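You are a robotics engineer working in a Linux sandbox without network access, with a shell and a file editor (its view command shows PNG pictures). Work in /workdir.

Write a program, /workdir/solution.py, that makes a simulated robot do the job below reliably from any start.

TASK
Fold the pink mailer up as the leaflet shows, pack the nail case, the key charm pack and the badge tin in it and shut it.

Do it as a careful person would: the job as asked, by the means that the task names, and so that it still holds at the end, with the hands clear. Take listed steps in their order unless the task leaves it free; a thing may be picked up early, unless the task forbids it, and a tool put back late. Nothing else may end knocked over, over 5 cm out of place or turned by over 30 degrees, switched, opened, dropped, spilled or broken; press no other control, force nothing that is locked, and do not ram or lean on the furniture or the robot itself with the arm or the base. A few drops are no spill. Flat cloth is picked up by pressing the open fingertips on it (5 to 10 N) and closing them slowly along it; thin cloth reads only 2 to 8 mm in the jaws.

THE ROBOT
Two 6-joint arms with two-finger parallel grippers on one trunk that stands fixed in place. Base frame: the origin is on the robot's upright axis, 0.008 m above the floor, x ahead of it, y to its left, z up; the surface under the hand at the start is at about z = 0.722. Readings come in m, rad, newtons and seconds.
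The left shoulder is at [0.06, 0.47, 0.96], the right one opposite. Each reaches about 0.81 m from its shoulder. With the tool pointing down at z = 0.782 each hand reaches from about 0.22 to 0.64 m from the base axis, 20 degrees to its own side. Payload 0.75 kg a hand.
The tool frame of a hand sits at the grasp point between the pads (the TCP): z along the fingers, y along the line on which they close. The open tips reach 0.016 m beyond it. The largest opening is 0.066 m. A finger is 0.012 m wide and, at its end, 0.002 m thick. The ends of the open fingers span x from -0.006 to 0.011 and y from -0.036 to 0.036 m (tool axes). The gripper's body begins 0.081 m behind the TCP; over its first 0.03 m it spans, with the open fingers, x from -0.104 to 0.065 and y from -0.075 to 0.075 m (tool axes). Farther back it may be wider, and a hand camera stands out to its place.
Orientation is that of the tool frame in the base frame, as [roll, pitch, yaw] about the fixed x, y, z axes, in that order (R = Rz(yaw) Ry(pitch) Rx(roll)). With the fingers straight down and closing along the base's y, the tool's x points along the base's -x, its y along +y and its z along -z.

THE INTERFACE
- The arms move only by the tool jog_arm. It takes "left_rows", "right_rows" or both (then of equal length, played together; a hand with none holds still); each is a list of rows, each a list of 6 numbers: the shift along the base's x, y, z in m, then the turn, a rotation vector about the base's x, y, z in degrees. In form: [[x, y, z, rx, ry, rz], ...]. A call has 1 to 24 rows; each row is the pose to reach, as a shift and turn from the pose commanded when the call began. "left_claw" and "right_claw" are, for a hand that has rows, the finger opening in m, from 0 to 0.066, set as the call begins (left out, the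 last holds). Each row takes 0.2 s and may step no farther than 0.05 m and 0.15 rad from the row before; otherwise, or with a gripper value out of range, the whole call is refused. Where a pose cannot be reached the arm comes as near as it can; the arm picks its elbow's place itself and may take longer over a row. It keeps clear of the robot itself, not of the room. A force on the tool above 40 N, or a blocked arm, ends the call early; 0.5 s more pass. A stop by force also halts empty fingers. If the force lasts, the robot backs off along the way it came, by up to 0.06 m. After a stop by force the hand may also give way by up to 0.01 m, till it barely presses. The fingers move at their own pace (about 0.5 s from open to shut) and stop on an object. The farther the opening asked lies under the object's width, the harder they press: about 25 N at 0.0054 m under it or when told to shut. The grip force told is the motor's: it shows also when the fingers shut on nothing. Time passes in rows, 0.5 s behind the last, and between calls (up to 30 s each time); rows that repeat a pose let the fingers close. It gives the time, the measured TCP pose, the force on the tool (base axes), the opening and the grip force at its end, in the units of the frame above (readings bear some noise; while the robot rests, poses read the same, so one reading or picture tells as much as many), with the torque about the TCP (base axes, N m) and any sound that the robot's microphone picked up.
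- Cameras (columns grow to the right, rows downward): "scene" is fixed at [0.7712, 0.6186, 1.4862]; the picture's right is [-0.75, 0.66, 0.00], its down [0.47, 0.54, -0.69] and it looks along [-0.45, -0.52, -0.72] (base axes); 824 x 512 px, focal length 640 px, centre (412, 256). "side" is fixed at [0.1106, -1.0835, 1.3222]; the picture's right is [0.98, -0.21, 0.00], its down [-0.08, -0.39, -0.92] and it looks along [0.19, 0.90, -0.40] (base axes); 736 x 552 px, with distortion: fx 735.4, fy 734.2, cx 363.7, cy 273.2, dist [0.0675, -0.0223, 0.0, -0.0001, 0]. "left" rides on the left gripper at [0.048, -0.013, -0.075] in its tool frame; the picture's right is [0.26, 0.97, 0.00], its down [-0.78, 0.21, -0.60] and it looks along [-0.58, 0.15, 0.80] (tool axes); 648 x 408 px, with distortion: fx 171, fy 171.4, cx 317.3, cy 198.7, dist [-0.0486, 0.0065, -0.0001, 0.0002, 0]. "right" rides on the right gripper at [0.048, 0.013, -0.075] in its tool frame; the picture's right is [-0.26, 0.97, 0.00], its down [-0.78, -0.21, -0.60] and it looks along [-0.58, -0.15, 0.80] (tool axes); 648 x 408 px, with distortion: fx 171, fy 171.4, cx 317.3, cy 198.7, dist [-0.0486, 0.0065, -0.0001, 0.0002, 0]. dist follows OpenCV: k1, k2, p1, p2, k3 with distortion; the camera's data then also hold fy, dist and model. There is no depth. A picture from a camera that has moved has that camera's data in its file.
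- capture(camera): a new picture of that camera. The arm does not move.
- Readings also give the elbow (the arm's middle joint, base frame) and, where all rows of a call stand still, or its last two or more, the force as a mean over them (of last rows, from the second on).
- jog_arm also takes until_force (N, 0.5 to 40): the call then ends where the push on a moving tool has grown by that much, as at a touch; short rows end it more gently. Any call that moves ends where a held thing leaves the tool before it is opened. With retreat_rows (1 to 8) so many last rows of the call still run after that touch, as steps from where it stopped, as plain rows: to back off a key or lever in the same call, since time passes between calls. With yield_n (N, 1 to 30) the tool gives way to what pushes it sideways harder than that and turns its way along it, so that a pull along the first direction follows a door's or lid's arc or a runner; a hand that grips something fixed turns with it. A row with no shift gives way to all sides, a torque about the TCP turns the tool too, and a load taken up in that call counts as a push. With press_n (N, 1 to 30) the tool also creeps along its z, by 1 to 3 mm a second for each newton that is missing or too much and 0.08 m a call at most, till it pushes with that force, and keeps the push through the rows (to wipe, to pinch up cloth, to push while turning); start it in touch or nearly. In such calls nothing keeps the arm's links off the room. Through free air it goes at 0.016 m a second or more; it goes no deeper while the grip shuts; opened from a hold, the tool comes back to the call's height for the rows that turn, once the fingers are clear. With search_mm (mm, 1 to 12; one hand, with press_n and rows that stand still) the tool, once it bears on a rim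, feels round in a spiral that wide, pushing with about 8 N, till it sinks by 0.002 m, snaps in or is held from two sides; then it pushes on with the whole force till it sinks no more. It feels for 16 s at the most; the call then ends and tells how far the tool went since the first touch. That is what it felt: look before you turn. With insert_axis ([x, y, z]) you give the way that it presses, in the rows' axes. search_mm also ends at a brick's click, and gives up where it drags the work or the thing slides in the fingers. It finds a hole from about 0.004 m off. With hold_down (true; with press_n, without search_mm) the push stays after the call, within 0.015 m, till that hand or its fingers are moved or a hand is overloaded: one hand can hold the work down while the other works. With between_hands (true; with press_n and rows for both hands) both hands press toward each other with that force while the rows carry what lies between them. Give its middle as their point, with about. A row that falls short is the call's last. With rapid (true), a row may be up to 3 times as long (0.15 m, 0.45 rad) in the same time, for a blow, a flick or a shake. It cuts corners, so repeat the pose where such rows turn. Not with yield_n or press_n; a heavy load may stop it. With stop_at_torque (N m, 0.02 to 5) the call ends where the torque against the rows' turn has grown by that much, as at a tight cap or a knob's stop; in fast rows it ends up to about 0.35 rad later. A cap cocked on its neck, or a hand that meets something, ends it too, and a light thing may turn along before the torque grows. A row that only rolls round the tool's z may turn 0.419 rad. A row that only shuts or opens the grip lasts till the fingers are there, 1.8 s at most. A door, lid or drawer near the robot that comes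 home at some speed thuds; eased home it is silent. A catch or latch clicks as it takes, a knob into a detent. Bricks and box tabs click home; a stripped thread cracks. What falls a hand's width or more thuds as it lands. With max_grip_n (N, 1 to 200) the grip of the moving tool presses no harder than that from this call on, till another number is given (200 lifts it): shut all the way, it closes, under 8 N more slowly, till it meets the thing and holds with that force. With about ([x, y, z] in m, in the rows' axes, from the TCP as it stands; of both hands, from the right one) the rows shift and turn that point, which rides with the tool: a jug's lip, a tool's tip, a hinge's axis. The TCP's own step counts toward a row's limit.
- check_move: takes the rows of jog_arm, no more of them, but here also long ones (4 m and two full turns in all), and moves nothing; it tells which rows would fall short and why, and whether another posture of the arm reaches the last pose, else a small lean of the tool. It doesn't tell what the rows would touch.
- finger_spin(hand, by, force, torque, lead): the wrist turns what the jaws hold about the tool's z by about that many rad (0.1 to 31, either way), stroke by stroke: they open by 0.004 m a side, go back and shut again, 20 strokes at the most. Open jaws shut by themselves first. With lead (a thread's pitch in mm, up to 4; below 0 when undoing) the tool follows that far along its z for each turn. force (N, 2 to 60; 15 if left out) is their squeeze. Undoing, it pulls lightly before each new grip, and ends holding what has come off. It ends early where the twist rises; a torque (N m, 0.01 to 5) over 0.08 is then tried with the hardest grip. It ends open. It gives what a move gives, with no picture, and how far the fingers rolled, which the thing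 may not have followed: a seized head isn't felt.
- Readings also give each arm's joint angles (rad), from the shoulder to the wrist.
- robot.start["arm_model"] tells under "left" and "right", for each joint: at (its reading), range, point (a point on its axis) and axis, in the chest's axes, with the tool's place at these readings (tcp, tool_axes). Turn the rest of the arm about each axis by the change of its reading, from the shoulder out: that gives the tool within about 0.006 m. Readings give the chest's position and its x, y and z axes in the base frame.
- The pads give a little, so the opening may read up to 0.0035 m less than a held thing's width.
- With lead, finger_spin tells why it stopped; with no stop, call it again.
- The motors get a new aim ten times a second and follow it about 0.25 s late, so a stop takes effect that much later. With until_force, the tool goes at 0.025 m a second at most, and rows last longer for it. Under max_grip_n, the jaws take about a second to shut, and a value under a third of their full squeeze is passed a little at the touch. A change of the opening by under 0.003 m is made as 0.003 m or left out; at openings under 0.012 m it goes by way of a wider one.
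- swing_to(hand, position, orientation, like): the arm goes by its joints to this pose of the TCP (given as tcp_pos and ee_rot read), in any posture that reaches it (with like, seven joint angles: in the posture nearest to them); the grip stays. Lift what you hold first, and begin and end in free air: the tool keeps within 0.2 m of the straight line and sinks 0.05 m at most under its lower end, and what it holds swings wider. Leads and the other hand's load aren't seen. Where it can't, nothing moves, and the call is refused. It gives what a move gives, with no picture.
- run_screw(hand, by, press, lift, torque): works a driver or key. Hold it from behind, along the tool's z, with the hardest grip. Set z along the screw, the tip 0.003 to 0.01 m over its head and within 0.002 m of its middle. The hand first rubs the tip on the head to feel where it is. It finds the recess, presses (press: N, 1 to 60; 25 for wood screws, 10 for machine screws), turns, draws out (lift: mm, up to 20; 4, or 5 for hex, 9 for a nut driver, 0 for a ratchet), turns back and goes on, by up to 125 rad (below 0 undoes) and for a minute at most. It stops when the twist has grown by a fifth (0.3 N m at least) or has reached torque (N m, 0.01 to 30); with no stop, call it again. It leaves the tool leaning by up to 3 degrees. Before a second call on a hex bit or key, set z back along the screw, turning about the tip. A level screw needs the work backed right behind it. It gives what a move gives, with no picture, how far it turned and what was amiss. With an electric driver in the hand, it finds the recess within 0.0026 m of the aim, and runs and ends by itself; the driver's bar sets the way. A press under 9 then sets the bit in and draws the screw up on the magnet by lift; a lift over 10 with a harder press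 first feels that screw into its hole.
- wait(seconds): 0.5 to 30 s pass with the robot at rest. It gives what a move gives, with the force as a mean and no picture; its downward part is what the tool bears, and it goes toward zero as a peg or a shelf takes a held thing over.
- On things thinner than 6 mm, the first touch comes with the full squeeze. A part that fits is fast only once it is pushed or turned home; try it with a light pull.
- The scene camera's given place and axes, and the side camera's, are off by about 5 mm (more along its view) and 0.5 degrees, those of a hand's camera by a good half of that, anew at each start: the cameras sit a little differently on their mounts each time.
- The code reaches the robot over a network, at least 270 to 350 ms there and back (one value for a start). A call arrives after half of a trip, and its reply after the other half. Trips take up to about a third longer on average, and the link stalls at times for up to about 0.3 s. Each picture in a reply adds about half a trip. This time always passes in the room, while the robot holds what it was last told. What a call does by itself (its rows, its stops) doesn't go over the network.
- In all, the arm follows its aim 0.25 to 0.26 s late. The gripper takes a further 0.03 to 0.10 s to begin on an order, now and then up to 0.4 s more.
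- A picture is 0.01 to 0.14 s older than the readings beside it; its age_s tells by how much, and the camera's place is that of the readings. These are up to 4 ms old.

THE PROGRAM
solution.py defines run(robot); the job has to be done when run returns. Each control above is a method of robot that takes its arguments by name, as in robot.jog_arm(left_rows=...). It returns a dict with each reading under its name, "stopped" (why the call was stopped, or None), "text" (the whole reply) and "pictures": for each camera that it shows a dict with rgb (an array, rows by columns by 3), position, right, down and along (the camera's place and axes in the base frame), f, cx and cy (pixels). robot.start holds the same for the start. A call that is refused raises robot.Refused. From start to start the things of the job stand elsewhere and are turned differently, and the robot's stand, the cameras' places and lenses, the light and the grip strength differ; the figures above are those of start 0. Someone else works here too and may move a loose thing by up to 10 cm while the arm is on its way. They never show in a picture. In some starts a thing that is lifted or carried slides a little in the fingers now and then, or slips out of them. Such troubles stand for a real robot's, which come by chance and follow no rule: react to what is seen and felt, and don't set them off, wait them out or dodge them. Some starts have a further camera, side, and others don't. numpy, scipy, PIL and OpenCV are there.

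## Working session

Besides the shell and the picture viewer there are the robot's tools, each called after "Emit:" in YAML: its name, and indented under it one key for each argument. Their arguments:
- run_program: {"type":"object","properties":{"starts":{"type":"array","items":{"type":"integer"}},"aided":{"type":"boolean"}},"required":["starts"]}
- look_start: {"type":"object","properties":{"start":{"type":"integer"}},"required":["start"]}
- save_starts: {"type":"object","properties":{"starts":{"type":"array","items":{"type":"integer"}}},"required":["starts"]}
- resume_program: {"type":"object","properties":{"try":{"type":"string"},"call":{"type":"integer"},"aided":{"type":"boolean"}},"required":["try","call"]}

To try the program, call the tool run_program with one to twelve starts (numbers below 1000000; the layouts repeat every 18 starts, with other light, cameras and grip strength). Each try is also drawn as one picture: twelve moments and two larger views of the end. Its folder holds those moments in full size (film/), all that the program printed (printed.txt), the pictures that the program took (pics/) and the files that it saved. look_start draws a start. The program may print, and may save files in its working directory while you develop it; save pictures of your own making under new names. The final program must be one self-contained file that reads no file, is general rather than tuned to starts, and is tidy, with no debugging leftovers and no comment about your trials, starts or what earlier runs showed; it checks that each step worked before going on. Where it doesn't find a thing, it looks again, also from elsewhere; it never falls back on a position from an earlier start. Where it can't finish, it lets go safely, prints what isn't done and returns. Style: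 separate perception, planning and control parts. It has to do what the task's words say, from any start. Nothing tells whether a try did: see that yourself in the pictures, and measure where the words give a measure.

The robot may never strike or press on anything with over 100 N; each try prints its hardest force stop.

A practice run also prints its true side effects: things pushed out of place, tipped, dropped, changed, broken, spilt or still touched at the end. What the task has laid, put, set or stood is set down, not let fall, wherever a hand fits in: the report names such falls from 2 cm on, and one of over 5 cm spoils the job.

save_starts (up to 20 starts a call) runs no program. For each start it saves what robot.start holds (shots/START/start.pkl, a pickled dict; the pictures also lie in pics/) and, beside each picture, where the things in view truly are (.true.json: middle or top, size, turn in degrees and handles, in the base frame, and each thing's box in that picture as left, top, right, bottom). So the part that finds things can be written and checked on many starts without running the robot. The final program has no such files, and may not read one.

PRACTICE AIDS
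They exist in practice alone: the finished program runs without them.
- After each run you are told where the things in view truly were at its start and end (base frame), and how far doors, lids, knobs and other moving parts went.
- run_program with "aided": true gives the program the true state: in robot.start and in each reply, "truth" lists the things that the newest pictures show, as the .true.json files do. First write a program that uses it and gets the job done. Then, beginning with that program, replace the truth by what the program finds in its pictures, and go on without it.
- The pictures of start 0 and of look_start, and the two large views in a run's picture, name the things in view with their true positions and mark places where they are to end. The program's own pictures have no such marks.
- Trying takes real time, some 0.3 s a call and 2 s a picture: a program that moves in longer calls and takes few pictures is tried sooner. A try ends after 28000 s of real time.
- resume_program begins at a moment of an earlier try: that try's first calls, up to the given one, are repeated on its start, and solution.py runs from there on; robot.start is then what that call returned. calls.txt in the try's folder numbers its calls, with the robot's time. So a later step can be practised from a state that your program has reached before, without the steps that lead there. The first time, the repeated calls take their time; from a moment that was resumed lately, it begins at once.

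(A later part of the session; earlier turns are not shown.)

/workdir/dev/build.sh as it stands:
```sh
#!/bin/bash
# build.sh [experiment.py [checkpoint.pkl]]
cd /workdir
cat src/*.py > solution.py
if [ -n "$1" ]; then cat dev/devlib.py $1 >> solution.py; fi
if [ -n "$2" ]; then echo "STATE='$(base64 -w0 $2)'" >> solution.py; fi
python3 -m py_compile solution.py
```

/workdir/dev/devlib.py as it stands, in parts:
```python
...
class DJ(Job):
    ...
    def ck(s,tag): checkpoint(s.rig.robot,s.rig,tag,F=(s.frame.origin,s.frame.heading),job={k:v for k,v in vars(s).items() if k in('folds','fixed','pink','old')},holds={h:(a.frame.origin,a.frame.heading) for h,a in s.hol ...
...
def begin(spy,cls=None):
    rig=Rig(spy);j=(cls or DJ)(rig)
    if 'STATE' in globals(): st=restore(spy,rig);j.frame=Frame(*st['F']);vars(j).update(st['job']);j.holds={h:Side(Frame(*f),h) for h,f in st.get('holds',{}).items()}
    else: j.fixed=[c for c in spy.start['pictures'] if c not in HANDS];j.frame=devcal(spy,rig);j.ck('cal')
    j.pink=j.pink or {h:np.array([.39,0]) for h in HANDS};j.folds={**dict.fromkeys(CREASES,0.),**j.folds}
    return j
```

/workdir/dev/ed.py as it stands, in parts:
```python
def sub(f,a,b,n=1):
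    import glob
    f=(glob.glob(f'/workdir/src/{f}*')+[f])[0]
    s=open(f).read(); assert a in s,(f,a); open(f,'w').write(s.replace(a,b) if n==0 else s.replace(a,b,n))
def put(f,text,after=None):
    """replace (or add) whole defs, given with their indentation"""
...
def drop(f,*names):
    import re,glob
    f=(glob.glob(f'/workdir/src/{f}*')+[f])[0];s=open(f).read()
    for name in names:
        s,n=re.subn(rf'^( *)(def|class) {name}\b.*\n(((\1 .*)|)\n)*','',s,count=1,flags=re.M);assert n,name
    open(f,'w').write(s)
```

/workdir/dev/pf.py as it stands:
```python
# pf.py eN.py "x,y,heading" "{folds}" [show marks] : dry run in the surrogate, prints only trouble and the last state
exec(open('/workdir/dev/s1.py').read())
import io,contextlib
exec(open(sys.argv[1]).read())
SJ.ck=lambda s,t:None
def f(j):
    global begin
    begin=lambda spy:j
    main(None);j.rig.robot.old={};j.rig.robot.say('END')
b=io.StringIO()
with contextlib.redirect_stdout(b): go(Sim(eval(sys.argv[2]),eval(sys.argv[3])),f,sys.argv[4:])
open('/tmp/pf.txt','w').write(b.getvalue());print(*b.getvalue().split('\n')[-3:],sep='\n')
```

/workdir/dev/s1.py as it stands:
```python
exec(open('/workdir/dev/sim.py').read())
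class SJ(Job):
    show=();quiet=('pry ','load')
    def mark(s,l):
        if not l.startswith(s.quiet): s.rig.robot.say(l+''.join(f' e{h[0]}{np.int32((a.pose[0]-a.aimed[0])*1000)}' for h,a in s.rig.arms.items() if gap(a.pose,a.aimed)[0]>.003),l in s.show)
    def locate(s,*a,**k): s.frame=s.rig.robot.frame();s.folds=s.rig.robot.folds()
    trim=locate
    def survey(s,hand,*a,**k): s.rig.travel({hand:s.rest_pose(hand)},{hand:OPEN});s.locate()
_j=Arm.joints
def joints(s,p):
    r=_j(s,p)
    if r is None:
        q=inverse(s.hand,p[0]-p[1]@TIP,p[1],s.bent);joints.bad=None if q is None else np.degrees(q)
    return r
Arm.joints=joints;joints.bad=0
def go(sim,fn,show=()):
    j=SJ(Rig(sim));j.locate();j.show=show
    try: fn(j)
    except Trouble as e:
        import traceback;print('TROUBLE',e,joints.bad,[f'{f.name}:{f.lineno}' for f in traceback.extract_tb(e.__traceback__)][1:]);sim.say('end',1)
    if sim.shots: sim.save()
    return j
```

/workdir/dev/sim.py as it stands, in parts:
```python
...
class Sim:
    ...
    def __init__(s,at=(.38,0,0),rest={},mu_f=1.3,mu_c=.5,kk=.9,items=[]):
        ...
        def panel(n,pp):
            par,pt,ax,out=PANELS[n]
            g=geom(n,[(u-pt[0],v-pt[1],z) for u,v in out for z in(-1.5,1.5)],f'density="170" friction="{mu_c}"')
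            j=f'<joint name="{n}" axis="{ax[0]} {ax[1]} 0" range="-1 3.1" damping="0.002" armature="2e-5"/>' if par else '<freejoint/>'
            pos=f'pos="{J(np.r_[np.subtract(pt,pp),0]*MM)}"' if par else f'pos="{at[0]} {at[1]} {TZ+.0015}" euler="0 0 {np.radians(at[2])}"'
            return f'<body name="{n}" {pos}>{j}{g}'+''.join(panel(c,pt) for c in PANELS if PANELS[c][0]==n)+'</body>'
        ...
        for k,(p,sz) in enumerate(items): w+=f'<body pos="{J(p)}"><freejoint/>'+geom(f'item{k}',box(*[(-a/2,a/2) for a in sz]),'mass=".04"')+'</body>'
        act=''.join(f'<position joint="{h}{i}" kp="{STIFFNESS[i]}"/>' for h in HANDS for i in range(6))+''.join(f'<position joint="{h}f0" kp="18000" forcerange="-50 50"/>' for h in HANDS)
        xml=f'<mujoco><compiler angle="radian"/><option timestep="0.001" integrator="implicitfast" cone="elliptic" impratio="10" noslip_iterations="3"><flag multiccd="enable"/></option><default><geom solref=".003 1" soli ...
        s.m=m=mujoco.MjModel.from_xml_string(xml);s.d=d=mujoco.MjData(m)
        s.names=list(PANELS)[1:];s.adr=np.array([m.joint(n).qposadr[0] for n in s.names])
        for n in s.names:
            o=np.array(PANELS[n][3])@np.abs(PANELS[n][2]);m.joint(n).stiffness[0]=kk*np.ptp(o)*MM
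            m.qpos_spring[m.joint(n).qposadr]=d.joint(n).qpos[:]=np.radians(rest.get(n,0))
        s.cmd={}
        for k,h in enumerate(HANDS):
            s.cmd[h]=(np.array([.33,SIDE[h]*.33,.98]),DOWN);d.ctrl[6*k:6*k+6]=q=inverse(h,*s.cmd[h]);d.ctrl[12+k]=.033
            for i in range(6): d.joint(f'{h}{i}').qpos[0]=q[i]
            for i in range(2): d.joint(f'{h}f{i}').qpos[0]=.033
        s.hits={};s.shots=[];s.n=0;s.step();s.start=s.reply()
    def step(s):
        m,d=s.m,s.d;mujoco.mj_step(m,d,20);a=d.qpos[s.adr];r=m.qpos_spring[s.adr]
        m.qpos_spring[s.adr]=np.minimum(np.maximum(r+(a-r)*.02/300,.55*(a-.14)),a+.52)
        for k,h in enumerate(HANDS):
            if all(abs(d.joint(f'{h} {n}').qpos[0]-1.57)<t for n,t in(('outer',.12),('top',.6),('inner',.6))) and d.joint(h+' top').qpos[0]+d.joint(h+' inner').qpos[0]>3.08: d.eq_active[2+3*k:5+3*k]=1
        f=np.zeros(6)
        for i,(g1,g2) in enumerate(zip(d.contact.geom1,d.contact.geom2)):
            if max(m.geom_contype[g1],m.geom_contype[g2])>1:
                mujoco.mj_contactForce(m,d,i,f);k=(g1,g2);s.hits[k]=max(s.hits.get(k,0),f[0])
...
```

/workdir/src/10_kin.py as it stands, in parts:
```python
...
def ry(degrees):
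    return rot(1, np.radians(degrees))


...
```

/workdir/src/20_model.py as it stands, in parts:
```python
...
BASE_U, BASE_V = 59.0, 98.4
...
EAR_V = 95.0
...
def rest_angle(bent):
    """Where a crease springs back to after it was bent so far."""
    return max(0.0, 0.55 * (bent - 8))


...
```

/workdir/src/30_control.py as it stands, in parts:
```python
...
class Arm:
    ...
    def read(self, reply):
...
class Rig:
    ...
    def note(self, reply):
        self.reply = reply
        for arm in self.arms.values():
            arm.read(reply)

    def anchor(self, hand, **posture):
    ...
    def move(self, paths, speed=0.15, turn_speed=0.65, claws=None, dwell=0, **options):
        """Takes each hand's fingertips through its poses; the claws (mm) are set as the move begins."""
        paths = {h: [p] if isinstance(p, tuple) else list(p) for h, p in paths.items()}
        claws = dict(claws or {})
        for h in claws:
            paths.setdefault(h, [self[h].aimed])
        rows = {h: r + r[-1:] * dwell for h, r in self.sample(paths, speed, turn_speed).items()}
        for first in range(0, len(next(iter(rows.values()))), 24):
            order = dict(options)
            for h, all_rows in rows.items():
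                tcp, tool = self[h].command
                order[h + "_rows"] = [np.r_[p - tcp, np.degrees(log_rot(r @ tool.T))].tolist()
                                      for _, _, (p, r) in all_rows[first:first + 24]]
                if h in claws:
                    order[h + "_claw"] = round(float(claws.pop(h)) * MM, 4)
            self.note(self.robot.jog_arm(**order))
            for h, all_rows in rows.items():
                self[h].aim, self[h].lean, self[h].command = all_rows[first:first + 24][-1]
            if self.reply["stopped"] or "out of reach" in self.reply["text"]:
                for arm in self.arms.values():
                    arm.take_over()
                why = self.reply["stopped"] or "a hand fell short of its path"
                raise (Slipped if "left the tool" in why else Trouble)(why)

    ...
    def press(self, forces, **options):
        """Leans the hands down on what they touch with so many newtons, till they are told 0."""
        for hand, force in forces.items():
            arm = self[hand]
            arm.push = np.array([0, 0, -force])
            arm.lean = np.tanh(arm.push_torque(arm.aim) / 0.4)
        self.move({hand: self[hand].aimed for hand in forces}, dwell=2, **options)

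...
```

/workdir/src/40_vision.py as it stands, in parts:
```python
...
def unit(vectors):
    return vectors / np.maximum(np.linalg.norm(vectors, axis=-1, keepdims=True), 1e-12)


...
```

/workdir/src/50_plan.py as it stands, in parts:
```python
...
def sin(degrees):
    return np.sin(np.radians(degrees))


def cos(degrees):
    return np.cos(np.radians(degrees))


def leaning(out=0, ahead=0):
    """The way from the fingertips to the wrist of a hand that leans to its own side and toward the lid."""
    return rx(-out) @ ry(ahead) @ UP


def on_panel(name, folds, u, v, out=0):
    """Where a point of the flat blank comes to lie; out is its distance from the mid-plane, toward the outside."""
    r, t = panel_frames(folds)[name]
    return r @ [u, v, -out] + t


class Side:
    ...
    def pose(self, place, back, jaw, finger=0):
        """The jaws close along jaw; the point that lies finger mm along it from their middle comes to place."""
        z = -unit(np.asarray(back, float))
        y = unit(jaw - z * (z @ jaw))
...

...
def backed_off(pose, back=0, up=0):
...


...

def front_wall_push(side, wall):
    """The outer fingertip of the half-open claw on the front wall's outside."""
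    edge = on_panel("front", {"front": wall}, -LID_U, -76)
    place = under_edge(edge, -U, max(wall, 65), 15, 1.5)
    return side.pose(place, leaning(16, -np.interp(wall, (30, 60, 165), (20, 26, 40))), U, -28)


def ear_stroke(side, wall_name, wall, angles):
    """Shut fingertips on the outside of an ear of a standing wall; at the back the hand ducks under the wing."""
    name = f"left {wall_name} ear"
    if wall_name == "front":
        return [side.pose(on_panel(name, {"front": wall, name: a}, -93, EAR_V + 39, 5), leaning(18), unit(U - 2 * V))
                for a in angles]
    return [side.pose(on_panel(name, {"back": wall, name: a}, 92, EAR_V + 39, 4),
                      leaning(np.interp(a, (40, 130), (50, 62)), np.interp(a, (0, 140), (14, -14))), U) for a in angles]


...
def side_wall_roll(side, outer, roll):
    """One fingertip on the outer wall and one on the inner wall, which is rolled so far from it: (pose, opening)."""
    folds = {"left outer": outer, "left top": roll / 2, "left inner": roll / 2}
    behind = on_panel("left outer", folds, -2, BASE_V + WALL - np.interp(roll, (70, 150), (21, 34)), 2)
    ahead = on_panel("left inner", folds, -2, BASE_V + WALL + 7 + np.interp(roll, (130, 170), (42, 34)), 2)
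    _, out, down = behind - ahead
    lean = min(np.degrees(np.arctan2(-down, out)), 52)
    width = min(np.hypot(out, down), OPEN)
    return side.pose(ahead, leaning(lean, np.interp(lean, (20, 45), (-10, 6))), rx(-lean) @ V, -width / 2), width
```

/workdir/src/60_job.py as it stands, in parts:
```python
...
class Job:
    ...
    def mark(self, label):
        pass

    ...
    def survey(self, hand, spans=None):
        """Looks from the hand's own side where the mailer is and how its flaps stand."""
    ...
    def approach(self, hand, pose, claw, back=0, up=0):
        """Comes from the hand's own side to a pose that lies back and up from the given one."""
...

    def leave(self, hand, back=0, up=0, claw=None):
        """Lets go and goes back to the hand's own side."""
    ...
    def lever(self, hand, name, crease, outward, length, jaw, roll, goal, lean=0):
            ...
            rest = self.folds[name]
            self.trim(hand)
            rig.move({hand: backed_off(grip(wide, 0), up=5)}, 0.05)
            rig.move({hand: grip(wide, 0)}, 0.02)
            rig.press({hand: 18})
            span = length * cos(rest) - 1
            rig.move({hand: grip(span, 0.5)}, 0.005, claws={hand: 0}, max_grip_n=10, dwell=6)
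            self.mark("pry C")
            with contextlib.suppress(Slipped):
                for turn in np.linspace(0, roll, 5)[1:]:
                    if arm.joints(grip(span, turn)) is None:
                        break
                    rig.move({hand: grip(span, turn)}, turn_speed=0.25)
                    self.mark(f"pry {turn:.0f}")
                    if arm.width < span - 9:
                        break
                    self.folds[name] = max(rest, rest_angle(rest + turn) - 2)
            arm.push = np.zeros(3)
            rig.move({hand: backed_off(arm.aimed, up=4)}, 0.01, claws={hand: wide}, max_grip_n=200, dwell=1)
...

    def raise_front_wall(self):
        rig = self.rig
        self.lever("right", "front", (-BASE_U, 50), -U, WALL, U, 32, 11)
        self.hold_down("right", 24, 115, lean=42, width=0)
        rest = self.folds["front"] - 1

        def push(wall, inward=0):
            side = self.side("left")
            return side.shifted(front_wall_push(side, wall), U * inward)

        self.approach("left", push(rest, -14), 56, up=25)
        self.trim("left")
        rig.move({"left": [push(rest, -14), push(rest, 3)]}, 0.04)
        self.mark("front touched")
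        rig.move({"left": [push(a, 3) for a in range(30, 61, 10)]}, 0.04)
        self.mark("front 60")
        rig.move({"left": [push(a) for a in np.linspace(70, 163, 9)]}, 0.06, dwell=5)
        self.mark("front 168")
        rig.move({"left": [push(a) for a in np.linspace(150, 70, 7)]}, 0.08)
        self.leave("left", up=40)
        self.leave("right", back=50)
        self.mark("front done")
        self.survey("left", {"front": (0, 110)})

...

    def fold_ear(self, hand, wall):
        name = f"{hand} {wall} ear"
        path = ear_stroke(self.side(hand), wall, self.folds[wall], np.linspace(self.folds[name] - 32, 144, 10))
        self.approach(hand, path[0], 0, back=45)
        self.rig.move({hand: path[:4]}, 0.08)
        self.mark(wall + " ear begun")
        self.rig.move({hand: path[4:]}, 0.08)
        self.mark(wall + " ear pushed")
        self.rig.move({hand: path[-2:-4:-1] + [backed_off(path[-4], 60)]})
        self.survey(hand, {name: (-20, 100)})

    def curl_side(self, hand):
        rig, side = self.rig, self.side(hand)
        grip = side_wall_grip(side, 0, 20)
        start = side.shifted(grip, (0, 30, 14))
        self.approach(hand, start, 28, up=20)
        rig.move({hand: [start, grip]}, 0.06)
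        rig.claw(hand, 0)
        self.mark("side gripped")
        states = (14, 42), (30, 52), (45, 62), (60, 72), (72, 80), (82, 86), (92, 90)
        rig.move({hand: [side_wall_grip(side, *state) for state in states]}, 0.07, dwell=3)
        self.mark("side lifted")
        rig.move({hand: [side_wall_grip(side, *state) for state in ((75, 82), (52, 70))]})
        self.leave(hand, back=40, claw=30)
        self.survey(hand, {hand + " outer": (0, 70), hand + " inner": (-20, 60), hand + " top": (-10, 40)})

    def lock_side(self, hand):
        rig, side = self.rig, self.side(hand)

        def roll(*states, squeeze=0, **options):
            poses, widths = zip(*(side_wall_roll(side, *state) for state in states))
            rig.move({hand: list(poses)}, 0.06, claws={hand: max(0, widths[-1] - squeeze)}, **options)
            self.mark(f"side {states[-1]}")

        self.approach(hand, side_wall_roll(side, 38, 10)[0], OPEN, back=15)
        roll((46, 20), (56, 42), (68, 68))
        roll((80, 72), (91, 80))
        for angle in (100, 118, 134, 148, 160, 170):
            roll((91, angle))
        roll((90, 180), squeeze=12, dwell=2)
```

View /workdir/view/a.png

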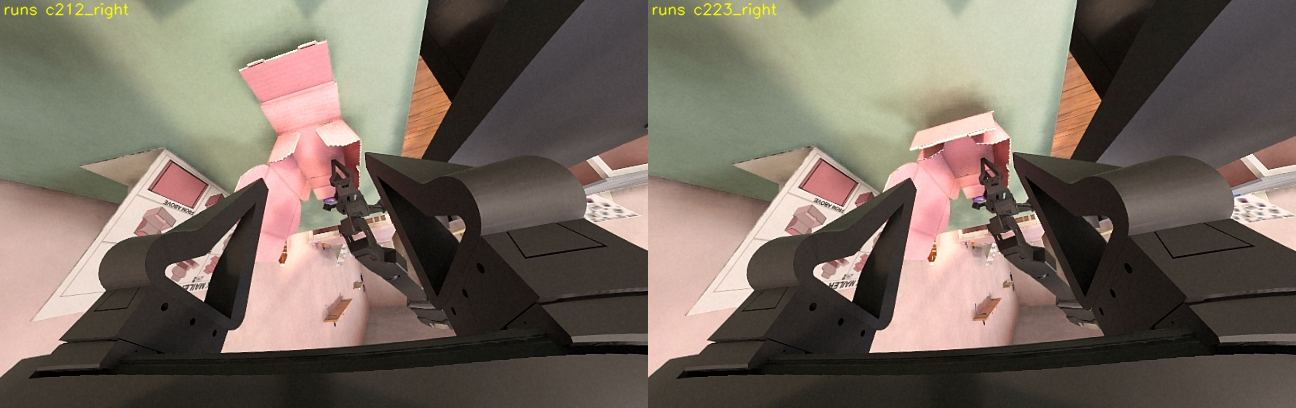

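```bash
cd /workdir
cat > /tmp/p.py <<'EOF'
exec(open('/workdir/dev/ed.py').read())
S='/workdir/dev/sim.py'
sub(S,'''        m.qpos_spring[s.adr]=np.minimum(np.maximum(r+(a-r)*.02/300,.55*(a-.14)),a+.52)
''','''        s.top=np.maximum(s.top,a);soft=.17+.83*np.exp(-s.top/.3);m.jnt_stiffness[s.jid]=s.k0*soft
        m.qpos_spring[s.adr]=np.maximum(0,.55*(s.top-.14)-.02/soft)
''')
sub(S,'''        s.cmd={}
''','''        s.cmd={};s.jid=np.array([m.joint(n).id for n in s.names]);s.k0=m.jnt_stiffness[s.jid].copy();s.top=np.where(d.qpos[s.adr]>0,d.qpos[s.adr]/.55+.14,0);m.dof_frictionloss[m.jnt_dofadr[s.jid]]=s.k0*.02
''')
sub(S,'damping="0.002"','damping="0.001"')
put('50','''
def front_wall_grip(side, wall):
    """The jaws astride the front wall's upper edge."""
    r = ry(wall)
    return side.pose(on_panel("front", {"front": wall}, -BASE_U - 38, 50), r @ [-cos(22), sin(22), 0], r[:, 2])


def back_wall_push(side, wall, v=84):
    """Shut fingertips behind the back wall, under the wing."""
    return side.pose(on_panel("back", {"back": wall}, BASE_U + 36, v, 4), leaning(56, 22), U)
''','front_wall_push')
put('60','''
    def hold_front_wall(self, hand):
        rig = self.rig
        side = self.holds[hand] = self.side(hand)
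        grip = front_wall_grip(side, self.folds["front"])
        self.approach(hand, grip, 30, back=45)
        rig.move({hand: grip}, 0.06)
        rig.move({hand: front_wall_grip(side, 82)}, 0.03, claws={hand: 0}, dwell=2)
        rig.press({hand: 8})
        self.folds["front"] = 82
        self.mark("front held")
''','raise_front_wall')
put('60','''
    def fold_ear(self, hand, wall):
        name, side = f"{hand} {wall} ear", self.side(hand)
        angles = np.linspace(self.folds[name] - 32, 142, 10)
        path = [ear_push(side, wall, np.interp(a, (0, 50), (self.folds[wall], 82)), a) for a in angles]
        self.approach(hand, path[0], 0, back=45)
        self.rig.move({hand: path}, 0.08)
        self.mark(wall + " ear pushed")
        self.rig.move({hand: path[-2:-4:-1] + [backed_off(path[-4], 60)]})
        self.folds[name] = rest_angle(142)
        if wall == "back":
            self.right_back_wall(hand)
        self.survey(hand, {"back": (55, 90), name: (-20, 100)})

    def right_back_wall(self, hand):
        side = self.side(hand)
        self.rig.move({hand: [back_wall_push(side, 40, 140), back_wall_push(side, 40)]})
        self.rig.move({hand: [back_wall_push(side, wall) for wall in (60, 76, 92)]}, 0.05)
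        self.mark("back righted")
        self.rig.move({hand: [back_wall_push(side, 76), back_wall_push(side, 60), back_wall_push(side, 55, 110)]}, 0.04)
        self.rig.move({hand: backed_off(back_wall_push(side, 55, 140), 50)})
''')
drop('50','ear_stroke')
put('50','''
def ear_push(side, wall_name, wall, ear):
    """Shut fingertips on the outside of an ear of a standing wall; at the back the hand ducks under the wing."""
    name = f"left {wall_name} ear"
    folds = {wall_name: wall, name: ear}
    if wall_name == "front":
        return side.pose(on_panel(name, folds, -93, EAR_V + 39, 5), leaning(18), unit(U - 2 * V))
    return side.pose(on_panel(name, folds, 92, EAR_V + 39, 4),
                     leaning(np.interp(ear, (40, 130), (50, 62)), np.interp(ear, (0, 140), (14, -14))), U)
''','back_wall_push')
sub('60','''        self.leave(hand, back=40, claw=30)
''','''        self.leave(hand, back=40, claw=30)
        for other, side in self.holds.items():
            rig.move({other: front_wall_grip(side, 90)}, 0.03)
            self.folds["front"] = 90
''')
sub('60','''        roll((46, 20), (56, 42), (68, 68))
        roll((80, 72), (91, 80))
        for angle in (100, 118, 134, 148, 160, 170):
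            roll((91, angle))''','''        roll((46, 20), (60, 22), (74, 26), (86, 32))
        roll((88, 48), (88, 64), (88, 80))
        for angle in (100, 118, 134, 148, 160, 170):
            roll((90, angle))''')
sub('60','''            rig.move({hand: list(poses)}, 0.06, claws={hand: max(0, widths[-1] - squeeze)}, **options)
''','''            with contextlib.suppress(Slipped):
                rig.move({hand: list(poses)}, 0.06, claws={hand: max(0, widths[-1] - squeeze)}, **options)
''')
sub('50','np.interp(roll, (130, 170), (42, 34))','np.interp(roll, (30, 60, 130, 170), (44, 39, 39, 34))')
sub('30','''                for arm in self.arms.values():
                    arm.take_over()
''','''                for hand, arm in self.arms.items():
                    arm.take_over(keep_aim=hand not in moving)
''')
sub('30','''        claws = dict(claws or {})
        for h in claws:
            paths.setdefault(h, [self[h].aimed])
''','''        claws, moving = dict(claws or {}), list(paths)
        for h, arm in self.arms.items():
            if h in claws or arm.slack:
                paths.setdefault(h, [arm.aimed])
            arm.slack = False
''')
put('30','''
    def take_over(self, keep_aim=False):
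        """The robot's command is the measured pose; an aim that is kept is taken up again with the next move."""
        self.command = (self.tcp, self.tool)
        self.slack = keep_aim
        if not keep_aim:
            self.aim = self.q
            self.lean = np.zeros(6)
            self.push = np.zeros(3)
''')
EOF
python3 /tmp/p.py
cat > dev/e12.py <<'EOF'
def main(spy):
    j=begin(spy); j.leave('left',up=60)
    j.hold_front_wall('left'); j.survey('right'); j.ck('held')
    for w in('front','back'): j.fold_ear('right',w)
    j.ck('ears')
    j.curl_side('right'); j.ck('curl')
    j.lock_side('right'); j.ck('lock')
EOF
python3 dev/pf.py dev/e12.py .41,.0,-2 "{'back':80,'front':78,'right inner':17,'left inner':17}" >/dev/null; cat /tmp/pf.txt | sed 's/front\/Lf.:[0-9]* *//g' | cut -c1-160;dev/build.sh dev/e12.py runs/025_start8/ck_held.pkl
```

```text
front held el[ -4   5 -10] t14 (415,-2,-2) tilt10 front=87 back=16 lid=-5 li=13 ri=13 | Lfront ear/Lf0:0 
front ear pushed el[ -4   5 -10] t25 (424,35,-9) tilt16 back=20 li=9 rfe=70 ri=10 | Lfront ear/Lf0:0 Rfront ear/Rf1:1
back ear pushed el[ -4   5 -10] t37 (420,43,-11) tilt19 front=76 back=23 rfe=34 ri=6 | Rfront ear/Rf1:0 Rback ear/Rf0:2 table/Rf1:20 table/Rf0:8 Rinner/Rcam:1
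back righted el[ -4   5 -10] t42 (420,43,-11) tilt20 |
side gripped el[ -5   6 -10] er[0 5 8] t55 (407,46,-9) tilt3 front=94 back=25 rfe=32 ri=33 | Rinner/Rf0:30 Rinner/Rf1:22 
side lifted el[ -4   7 -11] er[ 4 -6 -2] t59 (446,89,-12) tilt11 front=82 back=33 lo=2 lt=1 li=11 ro=8 rt=79 ri=0 | Rinner/Rf0:30 Rinner/Rf1:22 
side (86, 32) el[ -4   5 -10] t75 (446,90,-16) tilt18 front=76 back=21 tuck=1 lo=0 lt=-1 li=9 ro=2 rt=77 ri=36 | Rinner/Rf0:24 Rinner/Rf1:25
side (88, 80) el[ -4   5 -10] t77 (459,110,-16) tilt4 back=16 ro=0 | Rinner/Rf1:1
side (90, 100) el[ -4   5 -10] t78 (460,111,-16) tilt0 back=19 | Rinner/Rf1:0
side (90, 118) el[ -4   5 -10] t79 (460,112,-16) tilt0 ri=39 | Rinner/Rf1:1
side (90, 134) el[ -3   7 -11] t79 (463,115,-16) tilt0 rt=71 ri=35 | Rinner/Rf1:2 Lbracket/Rmotor:2
side (90, 148) el[ -2  10 -13] er[ 2 -1  2] t80 (464,116,-16) tilt0 | Rinner/Rf1:1 Lbracket/Rmotor:4 
side (90, 160) el[ -1  13 -15] er[ 4 -3  2] t81 (465,118,-16) tilt0 rt=66 ri=31 | Rinner/Rf1:1 Lbracket/Rmotor:6 
side (90, 170) el[  0  15 -16] er[ 5 -3  2] t82 (466,118,-16) tilt0 | Rinner/Rf1:0 Lbracket/Rmotor:7
side (90, 180) el[  4  22 -19] er[ 9 -8  3] t83 (466,124,-13) tilt0 front=77 back=9 rt=56 | Rinner/Rf1:26 Lbracket/Rmotor:16 Rinner/Rf0:25 
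END t83 (466,124,-13) tilt0 front=77 back=9 lid=-5 li=8 rfe=32 rt=56 ri=29 |
```

```bash
cd /workdir && ls src dev runs && wc -l src/*
```

```text
dev:
a1.py
a2.py
a3.py
a4.py
a5.py
a6.py
build.sh
devlib.py
e1.py
e10.py
e11.py
e12.py
e13.py
e14.py
e2.py
e3.py
e4.py
e5.py
e6.py
e7.py
e8.py
e9.py
ed.py
flatfit.py
geo.py
handview.py
kin.py
lg.py
lib0.py
mont.py
o
ortho.py
ortho2.py
pf.py
pre.py
s1.py
showlog.py
sim.py
survey.py
tipfit.py
tr.py

runs:
002_start0
003_start3
003_start8
004_start6
005_start11
006_start1
006_start3
006_start9
007_start11
008_start11
009_start11
010_start11
011_start11
012_start11
013_start11
014_start23
014_start29
014_start4
014_start8
015_start29
016_start11
016_start8
017_start8
018_start8
019_start8
020_start8
021_start8
022_start8
023_start8
024_start8
025_start8
026_start8

src:
10_kin.py
20_model.py
30_control.py
40_vision.py
50_plan.py
60_job.py
  108 src/10_kin.py
  121 src/20_model.py
  226 src/30_control.py
  296 src/40_vision.py
  122 src/50_plan.py
  251 src/60_job.py
 1124 total
```

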